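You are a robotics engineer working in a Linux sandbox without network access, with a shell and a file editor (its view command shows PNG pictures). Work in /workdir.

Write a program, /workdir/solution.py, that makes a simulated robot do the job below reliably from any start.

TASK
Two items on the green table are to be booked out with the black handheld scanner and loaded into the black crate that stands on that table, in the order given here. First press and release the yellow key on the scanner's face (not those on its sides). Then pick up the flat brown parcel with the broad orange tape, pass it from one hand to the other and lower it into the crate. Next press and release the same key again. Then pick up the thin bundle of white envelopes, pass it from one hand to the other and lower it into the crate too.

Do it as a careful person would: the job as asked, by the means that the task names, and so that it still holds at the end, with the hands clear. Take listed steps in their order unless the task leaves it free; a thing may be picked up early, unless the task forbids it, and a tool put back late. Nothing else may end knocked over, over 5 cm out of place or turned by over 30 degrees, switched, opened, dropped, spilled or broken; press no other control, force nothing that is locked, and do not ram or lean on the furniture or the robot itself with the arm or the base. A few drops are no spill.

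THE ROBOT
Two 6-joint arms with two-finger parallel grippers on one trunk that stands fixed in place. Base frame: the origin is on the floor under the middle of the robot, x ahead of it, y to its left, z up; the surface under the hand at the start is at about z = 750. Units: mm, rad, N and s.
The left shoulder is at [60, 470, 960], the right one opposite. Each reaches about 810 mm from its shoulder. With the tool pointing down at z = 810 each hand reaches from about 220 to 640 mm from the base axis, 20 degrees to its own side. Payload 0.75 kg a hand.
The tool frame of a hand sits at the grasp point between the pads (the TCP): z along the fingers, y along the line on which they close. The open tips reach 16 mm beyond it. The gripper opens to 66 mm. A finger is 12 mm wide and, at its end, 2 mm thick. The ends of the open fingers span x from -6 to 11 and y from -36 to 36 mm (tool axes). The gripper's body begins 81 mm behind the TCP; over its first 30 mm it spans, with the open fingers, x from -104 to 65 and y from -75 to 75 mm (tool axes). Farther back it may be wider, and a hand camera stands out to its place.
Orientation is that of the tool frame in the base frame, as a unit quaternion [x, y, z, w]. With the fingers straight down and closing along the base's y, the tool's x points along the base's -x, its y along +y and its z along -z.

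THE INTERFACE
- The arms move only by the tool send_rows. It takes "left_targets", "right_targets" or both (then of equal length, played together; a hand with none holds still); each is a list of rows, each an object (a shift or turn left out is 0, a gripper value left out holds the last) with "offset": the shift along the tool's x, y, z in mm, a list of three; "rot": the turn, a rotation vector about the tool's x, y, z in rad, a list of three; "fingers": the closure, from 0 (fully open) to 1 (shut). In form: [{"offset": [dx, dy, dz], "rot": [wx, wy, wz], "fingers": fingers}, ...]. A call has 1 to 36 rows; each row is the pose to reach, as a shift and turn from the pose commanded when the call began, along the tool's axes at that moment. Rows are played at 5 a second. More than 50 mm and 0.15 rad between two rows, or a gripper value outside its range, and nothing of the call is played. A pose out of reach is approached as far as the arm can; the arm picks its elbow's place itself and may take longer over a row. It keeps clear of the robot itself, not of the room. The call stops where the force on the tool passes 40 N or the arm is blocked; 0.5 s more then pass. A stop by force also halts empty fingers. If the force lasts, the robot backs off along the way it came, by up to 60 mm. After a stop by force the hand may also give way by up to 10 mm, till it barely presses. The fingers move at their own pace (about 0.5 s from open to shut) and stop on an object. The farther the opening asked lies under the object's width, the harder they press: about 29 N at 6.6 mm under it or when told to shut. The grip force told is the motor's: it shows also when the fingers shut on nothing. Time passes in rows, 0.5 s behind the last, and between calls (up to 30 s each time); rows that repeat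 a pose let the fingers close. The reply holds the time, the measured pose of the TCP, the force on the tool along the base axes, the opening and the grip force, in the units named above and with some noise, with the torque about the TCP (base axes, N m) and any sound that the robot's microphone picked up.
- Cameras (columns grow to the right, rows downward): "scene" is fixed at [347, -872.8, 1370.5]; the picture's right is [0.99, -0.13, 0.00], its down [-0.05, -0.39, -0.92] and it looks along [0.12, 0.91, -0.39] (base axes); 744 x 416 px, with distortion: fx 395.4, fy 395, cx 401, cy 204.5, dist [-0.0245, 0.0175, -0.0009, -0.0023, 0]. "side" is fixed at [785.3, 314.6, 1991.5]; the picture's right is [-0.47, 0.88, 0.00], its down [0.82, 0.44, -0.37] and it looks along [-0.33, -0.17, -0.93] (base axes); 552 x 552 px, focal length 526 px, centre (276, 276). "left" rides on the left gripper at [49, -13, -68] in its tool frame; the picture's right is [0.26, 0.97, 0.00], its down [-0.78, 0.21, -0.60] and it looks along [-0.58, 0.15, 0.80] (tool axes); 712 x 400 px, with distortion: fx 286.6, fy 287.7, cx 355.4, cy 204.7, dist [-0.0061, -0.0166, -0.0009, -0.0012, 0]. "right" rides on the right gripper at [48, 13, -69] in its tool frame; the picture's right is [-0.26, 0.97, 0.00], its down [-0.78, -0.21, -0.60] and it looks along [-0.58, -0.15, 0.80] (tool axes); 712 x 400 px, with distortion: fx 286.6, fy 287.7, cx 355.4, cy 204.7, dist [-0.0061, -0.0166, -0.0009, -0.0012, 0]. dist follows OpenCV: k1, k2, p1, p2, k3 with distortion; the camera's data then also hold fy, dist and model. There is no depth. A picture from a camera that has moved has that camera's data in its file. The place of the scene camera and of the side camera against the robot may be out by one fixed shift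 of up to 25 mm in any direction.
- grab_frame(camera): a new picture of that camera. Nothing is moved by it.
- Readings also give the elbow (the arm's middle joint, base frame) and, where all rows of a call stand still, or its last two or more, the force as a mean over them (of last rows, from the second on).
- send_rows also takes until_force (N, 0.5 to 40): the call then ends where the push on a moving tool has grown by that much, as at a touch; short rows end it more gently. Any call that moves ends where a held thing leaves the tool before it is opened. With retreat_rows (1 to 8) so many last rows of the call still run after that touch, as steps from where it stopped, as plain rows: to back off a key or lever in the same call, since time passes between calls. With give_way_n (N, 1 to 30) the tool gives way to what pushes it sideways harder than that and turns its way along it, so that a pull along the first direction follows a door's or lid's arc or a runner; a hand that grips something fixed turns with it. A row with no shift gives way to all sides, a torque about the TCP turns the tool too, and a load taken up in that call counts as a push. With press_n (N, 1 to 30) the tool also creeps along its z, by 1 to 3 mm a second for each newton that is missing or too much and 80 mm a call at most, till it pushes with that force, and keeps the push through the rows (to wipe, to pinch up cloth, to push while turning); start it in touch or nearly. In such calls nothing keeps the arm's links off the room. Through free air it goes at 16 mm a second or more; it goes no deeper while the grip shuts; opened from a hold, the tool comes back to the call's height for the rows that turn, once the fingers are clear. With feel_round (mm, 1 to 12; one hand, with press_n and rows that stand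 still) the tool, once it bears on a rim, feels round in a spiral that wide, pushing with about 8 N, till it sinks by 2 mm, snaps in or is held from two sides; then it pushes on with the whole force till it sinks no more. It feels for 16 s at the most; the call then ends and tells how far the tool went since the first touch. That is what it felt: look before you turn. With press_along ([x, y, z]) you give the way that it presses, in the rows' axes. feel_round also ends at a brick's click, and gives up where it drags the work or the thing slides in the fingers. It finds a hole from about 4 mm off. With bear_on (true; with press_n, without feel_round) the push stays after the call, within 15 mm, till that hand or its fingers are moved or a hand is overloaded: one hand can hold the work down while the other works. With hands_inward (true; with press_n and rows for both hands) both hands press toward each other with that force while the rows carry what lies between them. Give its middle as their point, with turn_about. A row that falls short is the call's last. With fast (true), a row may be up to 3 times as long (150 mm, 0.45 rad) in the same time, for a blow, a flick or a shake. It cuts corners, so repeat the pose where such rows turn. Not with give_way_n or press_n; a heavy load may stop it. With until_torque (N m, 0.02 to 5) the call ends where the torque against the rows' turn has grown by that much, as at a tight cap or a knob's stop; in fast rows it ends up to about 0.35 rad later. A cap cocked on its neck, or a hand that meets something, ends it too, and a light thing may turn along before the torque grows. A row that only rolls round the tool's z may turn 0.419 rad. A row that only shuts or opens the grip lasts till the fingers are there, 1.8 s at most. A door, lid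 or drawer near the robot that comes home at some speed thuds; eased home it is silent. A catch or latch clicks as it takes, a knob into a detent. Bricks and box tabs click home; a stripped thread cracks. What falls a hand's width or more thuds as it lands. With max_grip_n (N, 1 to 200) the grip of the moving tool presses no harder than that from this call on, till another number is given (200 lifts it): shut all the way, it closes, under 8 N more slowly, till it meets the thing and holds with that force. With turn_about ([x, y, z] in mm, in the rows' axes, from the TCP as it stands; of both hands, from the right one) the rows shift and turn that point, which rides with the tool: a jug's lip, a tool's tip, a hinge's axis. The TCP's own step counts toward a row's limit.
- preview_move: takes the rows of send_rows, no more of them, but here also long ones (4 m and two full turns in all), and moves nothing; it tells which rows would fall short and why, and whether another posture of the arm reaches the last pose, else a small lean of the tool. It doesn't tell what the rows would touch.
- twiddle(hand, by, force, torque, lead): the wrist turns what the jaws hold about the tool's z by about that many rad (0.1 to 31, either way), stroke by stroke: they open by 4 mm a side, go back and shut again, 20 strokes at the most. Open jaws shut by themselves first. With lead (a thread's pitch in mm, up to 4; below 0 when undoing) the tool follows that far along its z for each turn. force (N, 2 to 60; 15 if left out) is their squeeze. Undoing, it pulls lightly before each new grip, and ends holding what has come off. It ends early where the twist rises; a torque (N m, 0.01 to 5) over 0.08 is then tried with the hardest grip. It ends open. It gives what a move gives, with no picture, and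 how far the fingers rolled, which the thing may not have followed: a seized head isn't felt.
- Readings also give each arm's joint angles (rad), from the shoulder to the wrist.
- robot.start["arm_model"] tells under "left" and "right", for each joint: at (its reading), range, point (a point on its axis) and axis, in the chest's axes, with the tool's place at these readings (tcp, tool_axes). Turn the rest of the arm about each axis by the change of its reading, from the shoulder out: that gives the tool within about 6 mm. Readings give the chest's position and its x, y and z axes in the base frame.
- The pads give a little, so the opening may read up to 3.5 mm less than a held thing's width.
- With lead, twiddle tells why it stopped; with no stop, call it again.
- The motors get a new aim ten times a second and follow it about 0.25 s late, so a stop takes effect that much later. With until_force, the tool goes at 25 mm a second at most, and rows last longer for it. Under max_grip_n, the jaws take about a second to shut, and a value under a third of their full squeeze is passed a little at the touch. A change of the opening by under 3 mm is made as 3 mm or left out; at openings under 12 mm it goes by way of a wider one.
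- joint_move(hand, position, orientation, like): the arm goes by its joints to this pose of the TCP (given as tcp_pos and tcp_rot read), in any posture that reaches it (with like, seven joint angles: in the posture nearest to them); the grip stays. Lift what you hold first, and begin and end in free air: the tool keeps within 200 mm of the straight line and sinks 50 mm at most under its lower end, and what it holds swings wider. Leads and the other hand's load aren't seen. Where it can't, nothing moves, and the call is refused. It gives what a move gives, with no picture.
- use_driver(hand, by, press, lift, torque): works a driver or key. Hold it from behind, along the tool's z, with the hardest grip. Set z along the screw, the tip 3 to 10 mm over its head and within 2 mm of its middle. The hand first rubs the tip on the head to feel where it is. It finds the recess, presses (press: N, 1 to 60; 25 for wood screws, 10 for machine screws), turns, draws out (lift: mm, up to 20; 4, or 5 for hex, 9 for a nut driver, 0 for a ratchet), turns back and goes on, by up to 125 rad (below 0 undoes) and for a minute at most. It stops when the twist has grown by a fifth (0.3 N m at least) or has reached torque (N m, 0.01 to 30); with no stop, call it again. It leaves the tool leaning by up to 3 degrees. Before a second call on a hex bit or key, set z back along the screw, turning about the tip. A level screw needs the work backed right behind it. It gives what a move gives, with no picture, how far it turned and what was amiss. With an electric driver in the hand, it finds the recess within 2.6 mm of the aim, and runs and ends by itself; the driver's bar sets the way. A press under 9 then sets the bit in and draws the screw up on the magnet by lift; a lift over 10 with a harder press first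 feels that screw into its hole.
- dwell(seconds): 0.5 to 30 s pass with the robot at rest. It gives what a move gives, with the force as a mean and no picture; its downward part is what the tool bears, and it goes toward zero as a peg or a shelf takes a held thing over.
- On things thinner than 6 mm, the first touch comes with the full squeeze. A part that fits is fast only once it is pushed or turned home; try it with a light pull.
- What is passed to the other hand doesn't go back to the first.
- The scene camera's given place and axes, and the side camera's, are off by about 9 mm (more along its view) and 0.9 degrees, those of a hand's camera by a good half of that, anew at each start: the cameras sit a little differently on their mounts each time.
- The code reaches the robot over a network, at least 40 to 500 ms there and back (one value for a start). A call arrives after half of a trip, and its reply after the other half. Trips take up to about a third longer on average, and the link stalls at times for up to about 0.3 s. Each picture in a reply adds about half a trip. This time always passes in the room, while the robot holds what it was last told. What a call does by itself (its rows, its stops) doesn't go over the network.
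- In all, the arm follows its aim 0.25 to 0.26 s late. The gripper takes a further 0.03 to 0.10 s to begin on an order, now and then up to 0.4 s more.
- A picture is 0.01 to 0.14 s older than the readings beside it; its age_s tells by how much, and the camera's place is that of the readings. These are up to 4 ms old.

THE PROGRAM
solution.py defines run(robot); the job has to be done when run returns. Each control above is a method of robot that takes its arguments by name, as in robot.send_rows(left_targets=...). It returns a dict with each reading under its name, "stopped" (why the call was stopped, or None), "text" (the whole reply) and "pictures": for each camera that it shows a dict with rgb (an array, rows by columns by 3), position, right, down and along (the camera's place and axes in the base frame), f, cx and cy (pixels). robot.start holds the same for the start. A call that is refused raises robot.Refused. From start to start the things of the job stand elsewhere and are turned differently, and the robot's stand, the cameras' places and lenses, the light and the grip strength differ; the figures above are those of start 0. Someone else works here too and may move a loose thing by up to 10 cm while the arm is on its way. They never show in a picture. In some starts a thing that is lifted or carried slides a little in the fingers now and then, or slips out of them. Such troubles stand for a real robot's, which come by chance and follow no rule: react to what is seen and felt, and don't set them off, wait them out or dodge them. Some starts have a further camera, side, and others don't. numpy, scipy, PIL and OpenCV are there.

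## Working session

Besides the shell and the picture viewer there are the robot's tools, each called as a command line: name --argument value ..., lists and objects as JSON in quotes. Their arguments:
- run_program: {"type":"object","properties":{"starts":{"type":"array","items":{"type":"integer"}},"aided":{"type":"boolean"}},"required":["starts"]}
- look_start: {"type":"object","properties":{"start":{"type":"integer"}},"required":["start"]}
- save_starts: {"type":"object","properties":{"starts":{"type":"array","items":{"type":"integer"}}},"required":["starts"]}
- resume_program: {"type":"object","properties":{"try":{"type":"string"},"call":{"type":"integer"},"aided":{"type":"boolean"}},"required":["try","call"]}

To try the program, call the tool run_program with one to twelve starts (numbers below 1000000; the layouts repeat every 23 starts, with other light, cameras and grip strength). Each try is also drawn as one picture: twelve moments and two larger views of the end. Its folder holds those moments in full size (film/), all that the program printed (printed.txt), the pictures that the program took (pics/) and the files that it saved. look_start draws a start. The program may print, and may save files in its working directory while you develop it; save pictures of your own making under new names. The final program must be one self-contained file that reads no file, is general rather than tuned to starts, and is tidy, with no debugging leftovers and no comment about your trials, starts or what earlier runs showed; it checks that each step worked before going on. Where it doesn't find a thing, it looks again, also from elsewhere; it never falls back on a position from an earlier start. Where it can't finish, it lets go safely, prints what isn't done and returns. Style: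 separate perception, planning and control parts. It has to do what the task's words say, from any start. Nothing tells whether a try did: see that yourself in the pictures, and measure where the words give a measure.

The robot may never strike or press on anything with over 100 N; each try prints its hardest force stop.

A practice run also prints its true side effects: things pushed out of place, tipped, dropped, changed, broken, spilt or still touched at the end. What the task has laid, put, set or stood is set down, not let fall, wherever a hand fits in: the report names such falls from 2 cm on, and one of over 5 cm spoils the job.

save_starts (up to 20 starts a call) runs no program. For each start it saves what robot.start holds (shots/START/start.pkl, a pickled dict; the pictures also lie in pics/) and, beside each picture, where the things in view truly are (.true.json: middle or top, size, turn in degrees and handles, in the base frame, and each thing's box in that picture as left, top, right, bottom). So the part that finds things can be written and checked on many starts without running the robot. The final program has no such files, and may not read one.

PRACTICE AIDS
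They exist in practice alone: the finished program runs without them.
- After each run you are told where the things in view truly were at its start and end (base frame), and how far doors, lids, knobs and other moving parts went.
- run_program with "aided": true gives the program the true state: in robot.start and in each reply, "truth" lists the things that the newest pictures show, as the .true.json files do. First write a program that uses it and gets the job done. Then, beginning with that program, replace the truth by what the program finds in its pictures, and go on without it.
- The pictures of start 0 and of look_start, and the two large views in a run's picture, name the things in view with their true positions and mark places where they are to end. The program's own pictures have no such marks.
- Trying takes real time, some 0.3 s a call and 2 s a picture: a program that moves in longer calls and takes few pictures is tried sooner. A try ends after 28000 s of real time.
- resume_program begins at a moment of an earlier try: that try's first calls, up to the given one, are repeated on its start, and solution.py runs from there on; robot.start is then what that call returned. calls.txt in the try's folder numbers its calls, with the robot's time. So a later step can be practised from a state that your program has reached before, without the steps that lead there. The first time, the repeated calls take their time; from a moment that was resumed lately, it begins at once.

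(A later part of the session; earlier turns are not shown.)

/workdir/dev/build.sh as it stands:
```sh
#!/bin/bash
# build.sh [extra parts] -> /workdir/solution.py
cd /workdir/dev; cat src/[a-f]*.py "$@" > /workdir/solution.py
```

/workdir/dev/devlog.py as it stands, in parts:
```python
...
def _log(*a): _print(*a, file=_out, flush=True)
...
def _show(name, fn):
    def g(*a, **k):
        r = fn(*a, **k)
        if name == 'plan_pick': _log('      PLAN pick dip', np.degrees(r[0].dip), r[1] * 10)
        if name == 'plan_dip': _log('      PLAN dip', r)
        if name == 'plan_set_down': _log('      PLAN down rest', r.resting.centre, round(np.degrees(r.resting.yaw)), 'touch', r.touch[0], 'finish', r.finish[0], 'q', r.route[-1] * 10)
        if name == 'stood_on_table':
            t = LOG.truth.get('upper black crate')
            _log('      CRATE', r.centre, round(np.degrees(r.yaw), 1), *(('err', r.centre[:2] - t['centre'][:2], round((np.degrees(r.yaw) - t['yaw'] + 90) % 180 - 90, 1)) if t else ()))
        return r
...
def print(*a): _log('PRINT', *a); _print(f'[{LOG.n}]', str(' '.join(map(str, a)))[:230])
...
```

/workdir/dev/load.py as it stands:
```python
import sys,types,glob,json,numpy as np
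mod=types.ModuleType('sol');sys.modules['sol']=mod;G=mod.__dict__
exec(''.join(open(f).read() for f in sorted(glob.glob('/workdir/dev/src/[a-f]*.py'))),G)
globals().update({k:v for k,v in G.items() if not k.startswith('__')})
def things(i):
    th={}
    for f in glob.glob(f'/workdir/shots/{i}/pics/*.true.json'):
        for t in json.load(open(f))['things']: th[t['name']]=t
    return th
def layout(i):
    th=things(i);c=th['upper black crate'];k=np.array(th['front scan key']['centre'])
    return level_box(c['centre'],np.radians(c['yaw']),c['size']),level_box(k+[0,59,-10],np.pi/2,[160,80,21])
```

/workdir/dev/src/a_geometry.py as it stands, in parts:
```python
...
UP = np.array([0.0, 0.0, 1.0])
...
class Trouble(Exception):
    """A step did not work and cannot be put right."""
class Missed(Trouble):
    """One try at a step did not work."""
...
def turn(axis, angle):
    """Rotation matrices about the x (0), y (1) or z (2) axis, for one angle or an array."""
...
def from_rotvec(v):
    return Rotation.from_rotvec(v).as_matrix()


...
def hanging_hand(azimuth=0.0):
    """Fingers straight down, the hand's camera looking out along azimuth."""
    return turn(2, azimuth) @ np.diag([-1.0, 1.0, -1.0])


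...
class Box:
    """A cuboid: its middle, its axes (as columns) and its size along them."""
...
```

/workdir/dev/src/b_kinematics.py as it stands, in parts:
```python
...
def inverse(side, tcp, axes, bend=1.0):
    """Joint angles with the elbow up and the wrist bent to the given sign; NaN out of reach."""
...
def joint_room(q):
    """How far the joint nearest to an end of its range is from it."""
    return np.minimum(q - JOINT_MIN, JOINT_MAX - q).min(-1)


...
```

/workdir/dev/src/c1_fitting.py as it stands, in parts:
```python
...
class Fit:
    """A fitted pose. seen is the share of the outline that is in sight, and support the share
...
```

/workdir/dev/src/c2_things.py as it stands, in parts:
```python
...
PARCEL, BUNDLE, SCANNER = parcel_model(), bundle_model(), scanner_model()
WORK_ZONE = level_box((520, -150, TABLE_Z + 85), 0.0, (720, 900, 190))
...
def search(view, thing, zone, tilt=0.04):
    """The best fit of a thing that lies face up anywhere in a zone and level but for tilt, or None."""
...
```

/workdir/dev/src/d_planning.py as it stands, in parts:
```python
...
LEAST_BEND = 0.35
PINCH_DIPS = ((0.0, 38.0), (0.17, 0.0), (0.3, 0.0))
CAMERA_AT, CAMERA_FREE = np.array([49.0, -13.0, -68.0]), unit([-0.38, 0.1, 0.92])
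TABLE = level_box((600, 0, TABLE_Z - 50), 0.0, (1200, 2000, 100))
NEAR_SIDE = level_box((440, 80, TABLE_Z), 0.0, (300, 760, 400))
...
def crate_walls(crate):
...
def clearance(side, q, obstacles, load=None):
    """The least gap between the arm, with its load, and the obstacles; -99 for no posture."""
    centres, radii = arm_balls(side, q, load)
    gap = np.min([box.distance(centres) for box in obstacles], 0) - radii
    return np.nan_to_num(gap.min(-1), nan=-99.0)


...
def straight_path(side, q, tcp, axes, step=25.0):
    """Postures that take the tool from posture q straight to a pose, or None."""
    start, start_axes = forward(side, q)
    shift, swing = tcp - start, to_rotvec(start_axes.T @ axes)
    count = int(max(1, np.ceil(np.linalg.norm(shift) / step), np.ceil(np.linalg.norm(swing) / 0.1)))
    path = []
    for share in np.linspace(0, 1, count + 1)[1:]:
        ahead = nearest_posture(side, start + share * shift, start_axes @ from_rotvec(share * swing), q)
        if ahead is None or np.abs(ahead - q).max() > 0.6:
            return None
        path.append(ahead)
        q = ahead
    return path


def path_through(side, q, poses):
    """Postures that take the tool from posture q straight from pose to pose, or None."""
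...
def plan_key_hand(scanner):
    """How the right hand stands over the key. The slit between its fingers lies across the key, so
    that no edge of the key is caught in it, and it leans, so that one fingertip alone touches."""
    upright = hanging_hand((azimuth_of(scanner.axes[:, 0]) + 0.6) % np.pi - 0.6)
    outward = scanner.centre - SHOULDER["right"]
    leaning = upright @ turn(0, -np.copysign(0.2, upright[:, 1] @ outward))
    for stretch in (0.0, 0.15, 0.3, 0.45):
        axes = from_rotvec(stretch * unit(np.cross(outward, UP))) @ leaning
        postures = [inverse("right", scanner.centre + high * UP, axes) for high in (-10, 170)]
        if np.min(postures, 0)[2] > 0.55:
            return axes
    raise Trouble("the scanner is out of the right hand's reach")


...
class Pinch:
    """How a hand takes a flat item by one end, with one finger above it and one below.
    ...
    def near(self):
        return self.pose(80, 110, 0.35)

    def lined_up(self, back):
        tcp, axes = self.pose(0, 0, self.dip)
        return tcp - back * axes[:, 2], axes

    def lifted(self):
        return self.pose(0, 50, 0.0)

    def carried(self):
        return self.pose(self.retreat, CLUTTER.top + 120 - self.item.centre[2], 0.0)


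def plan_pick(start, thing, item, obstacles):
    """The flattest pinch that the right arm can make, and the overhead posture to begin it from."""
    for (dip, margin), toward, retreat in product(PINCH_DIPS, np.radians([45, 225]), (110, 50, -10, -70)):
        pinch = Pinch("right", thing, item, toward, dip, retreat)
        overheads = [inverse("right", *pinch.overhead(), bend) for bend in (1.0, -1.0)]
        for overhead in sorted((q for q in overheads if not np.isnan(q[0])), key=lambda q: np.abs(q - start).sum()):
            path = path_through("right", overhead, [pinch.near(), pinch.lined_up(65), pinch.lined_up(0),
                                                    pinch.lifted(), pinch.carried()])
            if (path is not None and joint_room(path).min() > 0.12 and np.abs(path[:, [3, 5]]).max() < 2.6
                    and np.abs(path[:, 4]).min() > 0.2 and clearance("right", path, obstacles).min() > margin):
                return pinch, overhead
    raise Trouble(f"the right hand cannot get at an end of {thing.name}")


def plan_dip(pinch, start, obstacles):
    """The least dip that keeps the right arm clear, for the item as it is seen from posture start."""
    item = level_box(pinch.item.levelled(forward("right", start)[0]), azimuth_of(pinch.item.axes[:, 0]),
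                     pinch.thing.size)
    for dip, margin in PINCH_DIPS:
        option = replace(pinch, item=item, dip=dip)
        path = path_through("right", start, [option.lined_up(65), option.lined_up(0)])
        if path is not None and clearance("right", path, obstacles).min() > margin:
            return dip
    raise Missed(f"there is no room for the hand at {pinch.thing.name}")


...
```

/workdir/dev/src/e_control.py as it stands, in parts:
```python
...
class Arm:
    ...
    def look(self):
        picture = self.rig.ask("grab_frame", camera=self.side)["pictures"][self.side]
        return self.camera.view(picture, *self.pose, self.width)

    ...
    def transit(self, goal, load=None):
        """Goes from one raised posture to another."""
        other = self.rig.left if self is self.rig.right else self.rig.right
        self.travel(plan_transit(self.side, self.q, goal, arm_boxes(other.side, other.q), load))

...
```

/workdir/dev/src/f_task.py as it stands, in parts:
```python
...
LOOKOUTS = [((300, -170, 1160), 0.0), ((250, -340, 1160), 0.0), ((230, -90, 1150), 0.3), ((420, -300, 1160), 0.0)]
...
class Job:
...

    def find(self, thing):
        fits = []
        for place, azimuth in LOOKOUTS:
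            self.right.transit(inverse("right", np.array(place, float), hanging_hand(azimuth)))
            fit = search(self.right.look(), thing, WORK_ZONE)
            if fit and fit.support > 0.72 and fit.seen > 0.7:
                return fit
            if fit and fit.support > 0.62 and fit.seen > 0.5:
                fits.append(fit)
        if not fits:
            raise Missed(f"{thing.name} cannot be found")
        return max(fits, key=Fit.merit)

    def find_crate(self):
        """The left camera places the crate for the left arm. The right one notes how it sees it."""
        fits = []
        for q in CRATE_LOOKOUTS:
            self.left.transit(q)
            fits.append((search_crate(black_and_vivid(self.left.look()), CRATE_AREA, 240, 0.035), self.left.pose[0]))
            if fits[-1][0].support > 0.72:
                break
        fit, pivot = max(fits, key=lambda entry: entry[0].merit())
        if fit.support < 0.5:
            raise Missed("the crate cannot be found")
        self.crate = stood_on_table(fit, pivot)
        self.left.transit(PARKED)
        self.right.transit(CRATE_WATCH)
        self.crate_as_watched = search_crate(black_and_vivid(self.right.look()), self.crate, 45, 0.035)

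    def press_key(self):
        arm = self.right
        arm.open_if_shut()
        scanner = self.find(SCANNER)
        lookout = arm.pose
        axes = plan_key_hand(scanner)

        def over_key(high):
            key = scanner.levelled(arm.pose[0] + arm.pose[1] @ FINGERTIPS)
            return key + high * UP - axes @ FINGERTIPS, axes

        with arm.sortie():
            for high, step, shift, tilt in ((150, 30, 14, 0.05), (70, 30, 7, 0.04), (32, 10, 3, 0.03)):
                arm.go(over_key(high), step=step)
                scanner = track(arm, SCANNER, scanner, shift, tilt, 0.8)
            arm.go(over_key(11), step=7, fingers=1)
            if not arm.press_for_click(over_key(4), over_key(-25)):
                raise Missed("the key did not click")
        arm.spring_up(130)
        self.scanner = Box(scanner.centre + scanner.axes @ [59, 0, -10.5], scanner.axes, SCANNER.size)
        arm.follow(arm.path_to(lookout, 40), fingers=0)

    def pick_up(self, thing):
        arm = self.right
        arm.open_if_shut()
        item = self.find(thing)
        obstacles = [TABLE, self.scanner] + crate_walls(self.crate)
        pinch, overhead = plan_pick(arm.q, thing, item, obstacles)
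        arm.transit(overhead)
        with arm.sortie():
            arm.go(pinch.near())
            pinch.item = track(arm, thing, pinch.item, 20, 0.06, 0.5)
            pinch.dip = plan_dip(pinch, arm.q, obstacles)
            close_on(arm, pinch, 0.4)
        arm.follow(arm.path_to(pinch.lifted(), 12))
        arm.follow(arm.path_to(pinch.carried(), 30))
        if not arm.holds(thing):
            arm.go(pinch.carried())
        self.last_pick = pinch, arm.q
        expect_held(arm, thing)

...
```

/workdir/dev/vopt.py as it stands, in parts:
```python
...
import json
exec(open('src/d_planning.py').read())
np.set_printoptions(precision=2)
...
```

```bash
cd /workdir/dev; cp -r src src_034; python - <<'E'
import re
p='src/d_planning.py';s=open(p).read()
s=s.replace('''PINCH_DIPS = ((0.0, 38.0), (0.17, 0.0), (0.3, 0.0))
''','''PINCH_DIPS = ((0.0, 38.0), (0.17, 0.0), (0.3, 0.0))
FAR_DOUBT = 45.0
''')
old=s[s.index('def plan_pick('):s.index('def plan_dip(')]
new='''def plan_pick(start, thing, item, obstacles):
    """The flattest pinch that the right arm can make, with the overhead posture to begin it from, or None.

    The item has only been seen from afar, so a pinch that just lacks room is worth a nearer look."""
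    dips = PINCH_DIPS + ((PINCH_DIPS[-1][0], -FAR_DOUBT),)
    for (dip, margin), toward, retreat in product(dips, np.radians([45, 225]), (110, 50, -10, -70)):
        pinch = Pinch("right", thing, item, toward, dip, retreat)
        overheads = [inverse("right", *pinch.overhead(), bend) for bend in (1.0, -1.0)]
        for overhead in sorted((q for q in overheads if not np.isnan(q[0])), key=lambda q: np.abs(q - start).sum()):
            descent = path_through("right", overhead, [pinch.near()])
            if descent is None or clearance("right", descent, obstacles).min() < 0:
                continue
            path = path_through("right", overhead, [pinch.near(), pinch.lined_up(65), pinch.lined_up(0),
                                                    pinch.lifted(), pinch.carried()])
            if (path is not None and joint_room(path).min() > 0.12 and np.abs(path[:, [3, 5]]).max() < 2.6
                    and np.abs(path[:, 4]).min() > 0.2 and clearance("right", path, obstacles).min() > margin):
                return pinch, overhead
    return None


'''
s=s.replace(old,new);open(p,'w').write(s)
p='src/f_task.py';s=open(p).read()
old=s[s.index('    def find(self, thing):'):s.index('    def find_crate(')]
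new='''    def sightings(self, thing):
        """Looks for a thing from one place after another. Doubtful sightings come last."""
        doubtful = []
        for place, azimuth in LOOKOUTS:
            self.right.transit(inverse("right", np.array(place, float), hanging_hand(azimuth)))
            fit = search(self.right.look(), thing, WORK_ZONE)
            if fit and fit.support > 0.72 and fit.seen > 0.7:
                yield fit
            elif fit and fit.support > 0.62 and fit.seen > 0.5:
                doubtful.append(fit)
        yield from sorted(doubtful, key=Fit.merit, reverse=True)

    def find(self, thing, planner):
        """The first sighting of a thing for which the planner has a plan, and that plan."""
        for fit in self.sightings(thing):
            plan = planner(fit)
            if plan is not None:
                return fit, plan
        raise Missed(f"{thing.name} cannot be found within the right hand's reach")

'''
s=s.replace(old,new)
s=s.replace('''        scanner = self.find(SCANNER)
        lookout = arm.pose
        axes = plan_key_hand(scanner)
''','''        scanner, axes = self.find(SCANNER, plan_key_hand)
        lookout = arm.pose
''')
s=s.replace('''        item = self.find(thing)
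        obstacles = [TABLE, self.scanner] + crate_walls(self.crate)
        pinch, overhead = plan_pick(arm.q, thing, item, obstacles)
''','''        obstacles = [TABLE, self.scanner] + crate_walls(self.crate)
        _, (pinch, overhead) = self.find(thing, lambda item: plan_pick(arm.q, thing, item, obstacles))
''')
open(p,'w').write(s)
p='src/d_planning.py';s=open(p).read()
s=s.replace('''    raise Trouble("the scanner is out of the right hand's reach")''','''    return None''')
s=s.replace('''    """How the right hand stands over the key. The slit between its fingers lies across the key, so
    that no edge of the key is caught in it, and it leans, so that one fingertip alone touches."""''','''    """How the right hand stands over the key, or None. The slit between its fingers lies across the
    key, so that no edge of the key is caught in it, and it leans, so that one fingertip alone touches."""''')
open(p,'w').write(s)
s=open('devlog.py').read()
s=s.replace("if name == 'plan_pick': _log('      PLAN pick dip', np.degrees(r[0].dip), r[1] * 10)","if name == 'plan_pick': _log('      PLAN pick dip', r and (np.degrees(r[0].dip), r[1] * 10))")
open('devlog.py','w').write(s)
E
cat mock2.py; cat src/b_kinematics.py
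```

```text
"""Runs solution.py on the kinematic mock with perception replaced by the truth."""
from mock import *
import os,time,io,contextlib
os.chdir('/tmp')
for i in sys.argv[1:]:
    G={'__name__':'sol'};import types;mod=types.ModuleType('sol');sys.modules['sol']=mod;G=mod.__dict__
    exec(''.join(open(f).read() for f in sorted(glob.glob('/workdir/dev/src/[a-f]*.py'))),G)
    m=Mock(int(i));N={'the parcel':'orange-taped parcel','the envelopes':'bundle of envelopes','the scanner':'front scan key'}
    def truth(n):
        t=m.th[n]
        if n=='front scan key': return G['Fit'](np.array(t['centre'])+[0,0,1.],G['turn'](2,np.pi/2),1,1)
        if m.held and m.held[1]==n:
            p,R=fk(m.held[0],m.q[m.held[0]]);return G['Fit'](np.array(t['centre']),R[:,[2,0,1]],1,1)
        return G['Fit'](np.array(t['centre']),G['turn'](2,np.radians(t['yaw'])),1,1)
    O={id(G[k].outline):N[G[k].name] for k in ('PARCEL','BUNDLE','SCANNER')};O[id(G['CRATE_OUTLINE'])]='upper black crate'
    G['search']=lambda v,th,z: truth(N[th.name]) 
    G['fit_near']=lambda v,o,*a,**k: truth(O[id(o)])
    G['search_crate']=lambda *a: truth('upper black crate');G['black_and_vivid']=lambda v:v
    G['HandCamera'].view=lambda *a,**k: None
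    pp=G['plan_pick']
    def plan_pick(*a):
        r=pp(*a);print(' dip',round(np.degrees(r[0].dip)),np.sign(r[1][4]),r[0].retreat,end='');return r
    G['plan_pick']=plan_pick
    t0=time.time();print('start',i,end='');G['run'](m);print(' t',round(m.t),'cpu',round(time.time()-t0))
# ======================================================================================
# The arms: kinematics and shape
# ======================================================================================

SHOULDER = {"left": np.array([60.0, 470.0, 960.0]), "right": np.array([60.0, -470.0, 960.0])}
MIRROR = {"left": -1.0, "right": 1.0}
UPPER_ARM = np.array([59.55, 0.0, 300.0])
FOREARM = 300.0
HAND = 199.7
JOINT_MIN = np.array([-3.054, -1.815, 0.035, -3.054, -1.832, -3.054])
JOINT_MAX = np.array([3.054, 1.221, 3.106, 3.054, 2.199, 3.054])
OPENING = 66.0
TIP = 16.0

# Balls (x, y, z, radius in tool axes) that cover wrist, motor, rail, cameras and open fingers.
HAND_BALLS = np.array([
    [0, 0, -200, 33], [0, 0, -165, 33], [0, 0, -130, 33],
    [0, -42, -92, 30], [0, 0, -92, 30], [0, 42, -92, 30],
    [-80, 0, -122, 30], [-45, 0, -120, 22], [50, 0, -74, 20],
    [0, -48, -55, 20], [0, 48, -55, 20], [0, -41, -22, 13], [0, 41, -22, 13],
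    [2, -35, 10, 7], [2, 35, 10, 7]], float)
FOREARM_RADIUS = 26.0


def links(side, q):
    """Elbow, wrist, TCP and the frames of the six links, for joint angles of shape (..., 6)."""
    q = np.asarray(q, float)
    m = MIRROR[side]
    frames = [turn(2, m * q[..., 0])]
    for k, (axis, sign) in enumerate(((1, 1), (1, 1), (2, m), (1, 1), (2, m)), start=1):
        frames.append(frames[-1] @ turn(axis, sign * q[..., k]))
    elbow = SHOULDER[side] + frames[1] @ UPPER_ARM
    wrist = elbow + FOREARM * frames[2][..., 2]
    return elbow, wrist, wrist + HAND * frames[5][..., 2], frames


def forward(side, q):
    _, _, tcp, frames = links(side, q)
    return tcp, frames[5]


def inverse(side, tcp, axes, bend=1.0):
    """Joint angles with the elbow up and the wrist bent to the given sign; NaN out of reach."""
    m = MIRROR[side]
    w = tcp - HAND * axes[..., 2] - SHOULDER[side]
    upper = np.linalg.norm(UPPER_ARM)
    lean = np.arctan2(UPPER_ARM[0], UPPER_ARM[2])
    cos_fold = ((w * w).sum(-1) - upper ** 2 - FOREARM ** 2) / (2 * upper * FOREARM)
    fold = np.arccos(np.where(np.abs(cos_fold) < 1, cos_fold, np.nan))
    waist = np.arctan2(w[..., 1], w[..., 0])
    rise = np.arctan2(np.hypot(w[..., 0], w[..., 1]), w[..., 2])
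    shoulder = rise - lean - np.arctan2(FOREARM * np.sin(fold), upper + FOREARM * np.cos(fold))
    rest = np.swapaxes(turn(2, waist) @ turn(1, shoulder + fold + lean), -1, -2) @ axes
    q = np.stack([m * waist, shoulder, fold + lean,
                  m * np.arctan2(bend * rest[..., 1, 2], bend * rest[..., 0, 2]),
                  bend * np.arccos(np.clip(rest[..., 2, 2], -1, 1)),
                  m * np.arctan2(bend * rest[..., 2, 1], -bend * rest[..., 2, 0])], -1)
    return np.where((joint_room(q) > 0)[..., None], q, np.nan)


def joint_room(q):
    """How far the joint nearest to an end of its range is from it."""
    return np.minimum(q - JOINT_MIN, JOINT_MAX - q).min(-1)


def nearest_posture(side, tcp, axes, like):
    """The joint angles for a pose that are nearest to like, or None."""
    options = [q for q in (inverse(side, tcp, axes, bend) for bend in (1.0, -1.0))
               if not np.isnan(q[0])]
    return min(options, key=lambda q: np.abs(q - like).sum(), default=None)


def arm_balls(side, q, load=None):
    """Centres (..., n, 3) and radii (n) of balls that cover forearm, hand and load."""
    elbow, wrist, tcp, frames = links(side, q)
    tool = HAND_BALLS if load is None else np.vstack([HAND_BALLS, load])
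    share = np.linspace(0.0, 0.92, 13)[:, None]
    forearm = elbow[..., None, :] * (1 - share) + wrist[..., None, :] * share
    hand = tcp[..., None, :] + tool[:, :3] @ np.swapaxes(frames[5], -1, -2)
    return (np.concatenate([forearm, hand], -2),
            np.concatenate([np.full(len(share), FOREARM_RADIUS), tool[:, 3]]))


def arm_boxes(side, q):
    """Boxes that cover forearm and hand."""
    elbow, wrist, tcp, frames = links(side, q)
    return [Box((elbow + wrist) / 2, frames[2], np.array([70, 70, FOREARM + 60])),
            Box(tcp + frames[5] @ [-20, 0, -92], frames[5], np.array([180.0, 150, 216]))]


def gravity_torque(side, q):
    """The torque (N m) that the arm's own weight puts on each joint."""
    elbow, wrist, tcp, frames = links(side, q)
    m = MIRROR[side]
    along = frames[2][:, 2]
    masses = [(0.79, SHOULDER[side] + frames[1] @ [20, 0, 226], 1), (0.32, elbow + 106 * along, 2),
              (0.41, elbow + 251 * along, 3), (0.115, wrist + 47 * frames[5][:, 2], 4),
              (0.6, tcp + frames[5] @ [-15, 0, -95], 5)]
    joints = [(m * UP, SHOULDER[side]), (frames[0][:, 1], SHOULDER[side]), (frames[0][:, 1], elbow),
              (m * along, elbow), (frames[3][:, 1], wrist), (m * frames[5][:, 2], wrist)]
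    return np.array([sum(axis @ np.cross(place - origin, -9.81e-3 * mass * UP)
                         for mass, place, link in masses if link >= joint)
                     for joint, (axis, origin) in enumerate(joints)])
```

```bash
cd /workdir/dev; python - <<'E'
p='src/d_planning.py';s=open(p).read()
s=s.replace("FAR_DOUBT = 45.0","FAR_DOUBT = 35.0")
old=s[s.index('def plan_pick('):s.index('def plan_dip(')]
new='''def plan_pick(start, thing, item, obstacles):
    """The flattest pinch that the right arm can make, with the overhead posture to begin it from, or None.

    Seen from afar, the item may well lie higher than it seems."""
    for rise, (dip, margin), toward, retreat in product((0.0, FAR_DOUBT), PINCH_DIPS, np.radians([45, 225]),
                                                        (110, 50, -10, -70)):
        pinch = Pinch("right", thing, replace(item, centre=item.centre + rise * UP), toward, dip, retreat)
        overheads = [inverse("right", *pinch.overhead(), bend) for bend in (1.0, -1.0)]
        for overhead in sorted((q for q in overheads if not np.isnan(q[0])), key=lambda q: np.abs(q - start).sum()):
            path = path_through("right", overhead, [pinch.near(), pinch.lined_up(65), pinch.lined_up(0),
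                                                    pinch.lifted(), pinch.carried()])
            if (path is not None and joint_room(path).min() > 0.12 and np.abs(path[:, [3, 5]]).max() < 2.6
                    and np.abs(path[:, 4]).min() > 0.2 and clearance("right", path, obstacles).min() > margin):
                return pinch, overhead
    return None


'''
s=s.replace(old,new);open(p,'w').write(s)
s=open('mock2.py').read()
s=s.replace("lambda v,th,z: truth","lambda v,th,z,**k: truth")
open('mock2.py','w').write(s)
E
python mock2.py 16 3 2>&1 | tail; python - <<'E'
import sys; sys.path.insert(0,'/workdir/dev')
from load import *
import time
q0=inverse("right",np.array([300.,-170,1160]),hanging_hand(0))
rng=np.random.default_rng(1)
for i in range(23):
    th=things(i);crate,sc=layout(i);obst=[TABLE,sc]+crate_walls(crate);out=[]
    for thing,n in((PARCEL,'orange-taped parcel'),(BUNDLE,'bundle of envelopes')):
        bad=0;t0=time.time()
        for k in range(12):
            t=th[n];ax=from_rotvec(rng.normal(size=3)*0.04)@turn(2,np.radians(t['yaw']))
            r=plan_pick(q0,thing,Fit(t['centre']+rng.normal(size=3)*[22,22,22],ax,1,1),obst)
            bad+=r is None
        out.append((bad,round((time.time()-t0)/12,2)))
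    print(i,out,end='; ')
E
```

```text
start 16 dip 0 1.0 -10 dip 10 -1.0 110 t 188 cpu 3
start 3 dip 0 1.0 -70 dip 10 -1.0 110 t 186 cpu 3
0 [(0, 0.01), (0, 0.04)]; 1 [(0, 0.02), (0, 0.03)]; 2 [(0, 0.01), (0, 0.03)]; 3 [(0, 0.01), (0, 0.03)]; 4 [(3, 0.03), (0, 0.05)]; 5 [(4, 0.03), (0, 0.04)]; 6 [(0, 0.01), (0, 0.03)]; 7 [(3, 0.03), (0, 0.03)]; 8 [(0, 0.01), (0, 0.03)]; 9 [(0, 0.01), (0, 0.04)]; 10 [(1, 0.02), (0, 0.03)]; 11 [(3, 0.03), (0, 0.03)]; 12 [(2, 0.02), (0, 0.03)]; 13 [(0, 0.01), (0, 0.02)]; 14 [(0, 0.01), (0, 0.03)]; 15 [(0, 0.01), (1, 0.02)]; 16 [(0, 0.01), (0, 0.04)]; 17 [(2, 0.02), (0, 0.02)]; 18 [(0, 0.01), (0, 0.03)]; 19 [(1, 0.02), (0, 0.05)]; 20 [(1, 0.02), (0, 0.03)]; 21 [(0, 0.01), (0, 0.03)]; 22 [(0, 0.01), (0, 0.03)]; 
```

```bash
cd /workdir/dev; python - <<'E'
import sys; sys.path.insert(0,'/workdir/dev')
from load import *
q0=inverse("right",np.array([300.,-170,1160]),hanging_hand(0))
seen=set()
for i in range(23):
    th=things(i);crate,sc=layout(i);obst=[TABLE,sc]+crate_walls(crate)
    t=th['orange-taped parcel'];print(i,t['centre'][:2],t['yaw'],end=' | ')
print()
th=things(4);crate,sc=layout(4);obst=[TABLE,sc]+crate_walls(crate)
for y in range(-470,-240,15):
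    row=''
    for x in range(270,440,10):
        r=plan_pick(q0,PARCEL,Fit(np.array([x,y,890.]),turn(2,-np.pi/2),1,1),obst)
        row+=' .' if r is None else ' '+('+' if r[0].toward<1 else '-')+('' if r[0].dip==0 else '')
    print(y,row)
print('x from 270 step 10')
E
```

```text
0 [380.0, -350.0] -90.0 | 1 [330.0, -300.0] -90.0 | 2 [380.0, -400.0] -90.0 | 3 [380.0, -400.0] -90.0 | 4 [330.0, -400.0] -90.0 | 5 [330.0, -400.0] -90.0 | 6 [380.0, -350.0] -90.0 | 7 [330.0, -400.0] -90.0 | 8 [330.0, -350.0] -90.0 | 9 [380.0, -350.0] -90.0 | 10 [380.0, -400.0] -90.0 | 11 [380.0, -400.0] -90.0 | 12 [330.0, -400.0] -90.0 | 13 [380.0, -350.0] -90.0 | 14 [380.0, -350.0] -90.0 | 15 [330.0, -300.0] -90.0 | 16 [380.0, -350.0] -90.0 | 17 [380.0, -400.0] -90.0 | 18 [380.0, -350.0] -90.0 | 19 [380.0, -400.0] -90.0 | 20 [380.0, -400.0] -90.0 | 21 [380.0, -350.0] -90.0 | 22 [380.0, -350.0] -90.0 | 
-470  . . . . . . . . . . . . . . . . .
-455  . . . . . . . . . . . . . . + + +
-440  . . . . . . . . . . . + + + + + +
-425  . . . . . . . . + + + + + + + + +
-410  . . . . . . + + + + + + + + + + +
-395  . . . + + + + + + + + + + + + + +
-380  . + + + + + + + + + + + + + + + +
-365  + + + + + + + + + + + + + + + + +
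-350  + + + + + + + + + + + + + + + + +
-335  + + + + + + + + + + + + + + + + +
-320  + + + + + + + + + + + + + + + + +
-305  + + + + + + + + + + + + + + + + +
-290  + + + + + + + + + + + + + + + + +
-275  + + + + + + + + + + + + + + + + +
-260  + + + + + + + + + + + + + + + + +
-245  + + + + + + + + + + + + + + + + +
x from 270 step 10
```

```bash
cd /workdir/dev; python - <<'E'
import sys; sys.path.insert(0,'/workdir/dev')
from load import *
np.set_printoptions(precision=2,suppress=True,linewidth=200)
for c in ([330,-400,890.],[310,-420,890.],[290,-440,890.],[330,-400,870.]):
    print(c)
    for retreat in (-70,):
        p=Pinch("right",PARCEL,Box(np.array(c),turn(2,-np.pi/2),PARCEL.size),np.radians(45),0,retreat)
        for n,pose in (('over',p.overhead()),('near',p.near()),('l65',p.lined_up(65)),('l0',p.lined_up(0)),('lift',p.lifted()),('carr',p.carried())):
            print('  ',retreat,n,[(q,joint_room(q).round(2)) for q in (inverse("right",*pose,b) for b in (1,))])
E
grep -h "PLAN pick" ../runs/03[34]_*/log.txt | awk 'NR%2==1' | head -5
```

```text
[330, -400, 890.0]
   -70 over [(array([-0.41, -0.27,  1.84,  1.04,  1.93, -0.2 ]), np.float64(0.27))]
   -70 near [(array([-0.82,  0.22,  1.95,  0.76,  1.95, -0.92]), np.float64(0.25))]
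   -70 l65 [(array([-0.78,  0.69,  1.95,  0.85,  1.92, -1.2 ]), np.float64(0.28))]
   -70 l0 [(array([-0.65,  0.63,  2.12,  0.96,  1.8 , -1.25]), np.float64(0.4))]
   -70 lift [(array([-0.66,  0.46,  2.17,  0.97,  1.87, -1.16]), np.float64(0.33))]
   -70 carr [(array([-0.49, -0.2 ,  2.06,  1.42,  2.03, -0.33]), np.float64(0.16))]
[310, -420, 890.0]
   -70 over [(array([-0.51, -0.3 ,  1.87,  1.01,  2.01, -0.25]), np.float64(0.19))]
   -70 near [(array([-0.9 ,  0.23,  1.94,  0.7 ,  1.99, -0.97]), np.float64(0.21))]
   -70 l65 [(array([-0.86,  0.69,  1.95,  0.78,  1.94, -1.23]), np.float64(0.26))]
   -70 l0 [(array([-0.73,  0.62,  2.14,  0.88,  1.82, -1.28]), np.float64(0.38))]
   -70 lift [(array([-0.75,  0.46,  2.18,  0.89,  1.9 , -1.19]), np.float64(0.3))]
   -70 carr [(array([-0.58, -0.22,  2.08,  1.38,  2.13, -0.34]), np.float64(0.07))]
[290, -440, 890.0]
   -70 over [(array([-0.61, -0.33,  1.89,  0.99,  2.1 , -0.32]), np.float64(0.1))]
   -70 near [(array([-0.97,  0.24,  1.93,  0.64,  2.04, -1.02]), np.float64(0.16))]
   -70 l65 [(array([-0.93,  0.7 ,  1.93,  0.71,  1.97, -1.25]), np.float64(0.23))]
   -70 l0 [(array([-0.81,  0.62,  2.14,  0.79,  1.84, -1.3 ]), np.float64(0.35))]
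   -70 lift [(array([-0.83,  0.46,  2.18,  0.81,  1.93, -1.22]), np.float64(0.27))]
   -70 carr [(array([nan, nan, nan, nan, nan, nan]), np.float64(nan))]
[330, -400, 870.0]
   -70 over [(array([-0.41, -0.27,  1.84,  1.04,  1.93, -0.2 ]), np.float64(0.27))]
   -70 near [(array([-0.82,  0.26,  1.97,  0.75,  1.9 , -0.97]), np.float64(0.29))]
   -70 l65 [(array([-0.78,  0.75,  1.93,  0.84,  1.89, -1.23]), np.float64(0.31))]
   -70 l0 [(array([-0.65,  0.69,  2.11,  0.95,  1.77, -1.29]), np.float64(0.42))]
   -70 lift [(array([-0.66,  0.52,  2.17,  0.96,  1.84, -1.21]), np.float64(0.36))]
   -70 carr [(array([-0.49, -0.2 ,  2.06,  1.42,  2.03, -0.33]), np.float64(0.16))]
      PLAN pick dip 0.0 [-4.1 -2.4 18.1 10.4 19.5 -1.6]
      PLAN pick dip 0.0 [-3.6 -1.  16.6 10.4 19.  -1.4]
      PLAN pick dip 0.0 [-3.9 -1.6 17.1 10.3 18.5 -1.7]
      PLAN pick dip 0.0 [-4.6 -2.3 18.1 10.3 19.7 -2.1]
      PLAN pick dip 0.0 [-3.4 -0.4 16.2 10.5 19.4 -1.4]
```

```bash
cd /workdir/dev; python - <<'E'
p='src/d_planning.py';s=open(p).read()
s=s.replace("""    for rise, (dip, margin), toward, retreat in product((0.0, FAR_DOUBT), PINCH_DIPS, np.radians([45, 225]),
                                                        (110, 50, -10, -70)):""","""    for rise, (dip, margin), toward, retreat in product((0.0, FAR_DOUBT), PINCH_DIPS, np.radians([45, 225]),
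                                                        range(110, -140, -60)):""")
open(p,'w').write(s)
E
python - <<'E'
import sys; sys.path.insert(0,'/workdir/dev')
from load import *
q0=inverse("right",np.array([300.,-170,1160]),hanging_hand(0))
th=things(4);crate,sc=layout(4);obst=[TABLE,sc]+crate_walls(crate)
for y in range(-470,-370,15):
    row=''
    for x in range(270,440,10):
        r=plan_pick(q0,PARCEL,Fit(np.array([x,y,890.]),turn(2,-np.pi/2),1,1),obst)
        row+=' .' if r is None else ' '+('+' if r[0].toward<1 else '-')+('' if r[0].dip==0 else '')
    print(y,row)
print()
for y in range(-220,0,30):
    row=''
    for x in range(540,780,15):
        r=plan_pick(q0,BUNDLE,Fit(np.array([x,y,848.]),turn(2,0),1,1),[TABLE])
        row+='  .' if r is None else ' %2d'%(r[0].retreat/10)
    print(y,row)
E
python mock2.py 4 12 2>&1 | tail -3
```

```text
-470  . . . . . . . . + + + + + + + + +
-455  . . . . . + + + + + + + + + + + +
-440  . . . + + + + + + + + + + + + + +
-425  . + + + + + + + + + + + + + + + +
-410  + + + + + + + + + + + + + + + + +
-395  + + + + + + + + + + + + + + + + +
-380  + + + + + + + + + + + + + + + + +

-220  11 11 11 11 11 11 11 11 11 11 11 11 11 11 11 11
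-190  11 11 11 11 11 11 11 11 11 11 11 11 11 11 11 11
-160  11 11 11 11 11 11 11 11 11 11 11 11 11 11 11 11
-130  11 11 11 11 11 11 11 11 11 11 11 11 11 11 11 11
-100  11 11 11 11 11 11 11 11 11 11 11 11 11 11 11 11
-70  11 11 11 11 11 11 11 11 11 11 11 11 11 11 11  .
-40  11 11 11 11 11 11 11 11 11 11 11 11  .  .  .  .
-10  11 11 11 11 11 11 11 11  .  .  .  .  .  .  .  .
start 12
  CLOSE right scanner -12 [ 436. -162.  908.]
  CLOSE right table 8 [ 436. -162.  908.] dip 0 1.0 -70 dip 10 -1.0 110 t 193 cpu 3
```

```bash
cd /workdir/dev; python mock2.py 4 12 2>&1 | tail -20; cat mock.py
```

```text
start 4
  CLOSE right scanner -12 [ 436. -162.  908.]
  CLOSE right table 8 [ 436. -162.  908.] dip 0 1.0 -70 dip 10 -1.0 110 t 189 cpu 3
start 12
  CLOSE right scanner -12 [ 436. -162.  908.]
  CLOSE right table 8 [ 436. -162.  908.] dip 0 1.0 -70 dip 10 -1.0 110 t 193 cpu 3
"""Kinematic stand-in: checks reachability and row limits offline."""
import sys,runpy,pickle,json,glob,numpy as np
sys.path.insert(0,'/workdir/dev')
from kin import *
class Refused(Exception): pass
class Mock:
    Refused=Refused
    def __init__(s,i):
        s.start=pickle.load(open(f'/workdir/shots/{i}/start.pkl','rb'));th={}
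        for f in glob.glob(f'/workdir/shots/{i}/pics/*.true.json'):
            for t in json.load(open(f))['things']: th[t['name']]=t
        s.th=th;s.start['truth']=list(th.values());s.q={h:six(s.start[h+'_joint angles']) for h in SH};s.t=0;s.w={h:66 for h in SH};s.held=None
        G=s.G={};exec(''.join(open(f'/workdir/dev/src/{n}.py').read() for n in ('a_geometry','b_kinematics','c1_fitting','c2_things','d_planning')),G);lb=G['level_box'];c=th['upper black crate']
        o=np.array(th['front scan key']['centre'])-[460,-139,770];s.worst={}
        s.obst={'crate':G['crate_walls'](lb(c['centre'],np.radians(c['yaw']),c['size'])),'big':[lb(o+[658,-388,988],-1.152,[200,190,120]),lb(o+[646,-374,839],-1.047,[150,168,178])],
          'tall':[lb(o+[842,-93,860],0,[130,130,222])],'scanner':[lb(o+[460,-80,760],0,[80,160,21])],'table':[lb([700,0,700],0,[1000,1500,100])],'upright':[lb(o+[380,-350,812],0,[85,85,125])],'heldp':[lb(o+[670,-150,795],0,[147,145,91])]}
    def reply(s):
        r={'clock':s.t,'stopped':None,'text':'','pictures':{},'truth':list(s.th.values())}
        for h in SH:
            p,R=fk(h,s.q[h]);r[h+'_tcp_pos']=p.round(1).tolist();r[h+'_tcp_rot']=Rot.from_matrix(R).as_quat().tolist();r[h+'_joint angles']=seven(s.q[h]);r[h+'_wrist_force']=[0,0,0];r[h+'_width']=s.w[h];r[h+'_gripper_force']=0
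        if np.linalg.norm(np.array(r['right_tcp_pos'])-s.th['front scan key']['centre'])<16: r['heard']='click'
        if s.held:
            h,n,o=s.held;p,R=fk(h,s.q[h]);s.th[n]=dict(s.th[n]);c=s.th[n]['centre']=(p+R@o).round().tolist();hh=s.th[n]['size'][2]/2;s.th[n]['foot_top_z']=[c[2]-hh,c[2]+hh];r['truth']=list(s.th.values())
        return r
    def grab_frame(s,camera): return {'pictures':{camera:s.start['pictures'][camera]},'stopped':None,'truth':list(s.th.values())}
    def dwell(s,seconds): return s.reply()
    def goto(s,h,p,R,like):
        qs=ik(h,p,R)
        if not qs: raise RuntimeError(f'unreachable {p}')
        q=min(qs,key=lambda x:np.abs(x-like).sum())
        G=s.G;qq=np.linspace(s.q[h],q,12 if np.abs(q-s.q[h]).max()>.2 else 2);load=None
        if s.held and s.held[0]==h: load=G['load_balls'](s.th[s.held[1]]['size'],28)
        for n,bs in s.obst.items():
            g=G['clearance'](h,qq,bs,load if n in ('crate','big','scanner') else None).min()
            if n!='heldp' and (n not in ('scanner','table') or R[2,2]>-.9) and g<13 and g<s.worst.get((h,n),99)-4: s.worst[h,n]=g;print('\n  CLOSE',h,n,round(g),p.round(),end='')
        s.q[h]=q
    def joint_move(s,hand,position,orientation,like):
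        s.goto(hand,np.array(position),Rot.from_quat(orientation).as_matrix(),six(like));s.t+=1.5;return s.reply()
    def send_rows(s,left_targets=None,right_targets=None,**kw):
        for h,rows in (('left',left_targets),('right',right_targets)):
            if not rows: continue
            assert len(rows)<=36,len(rows)
            p0,R0=fk(h,s.q[h])
            for r in rows:
                q0=s.q[h];s.goto(h,p0+R0@r.get('offset',[0,0,0]),R0@Rot.from_rotvec(r.get('rot',[0,0,0])).as_matrix(),q0)
                if np.abs(s.q[h]-q0).max()>0.35: print('JUMP',q0.round(2),s.q[h].round(2))
                if 'fingers' in r:
                    s.w[h]=66*(1-r['fingers']);p,R=fk(h,s.q[h])
                    if r['fingers']==1:
                        for n in ('orange-taped parcel','bundle of envelopes'):
                            if np.linalg.norm(p-s.th[n]['centre'])<110: s.held=(h,n,R.T@(s.th[n]['centre']-p));s.w[h]=s.th[n]['size'][2]
                    elif s.held and s.held[0]==h: s.held=None
            s.t+=0.5+0.2*len(rows)
        return s.reply()
if __name__=='__main__':
    import os;os.chdir('/tmp')
    for i in sys.argv[1:]: runpy.run_path('/workdir/solution.py')['run'](Mock(int(i)))
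```

```bash
cd /workdir/dev; ./build.sh devlog.py; python -c "import ast;ast.parse(open('/workdir/solution.py').read())" && echo ok
```

```text
ok
```

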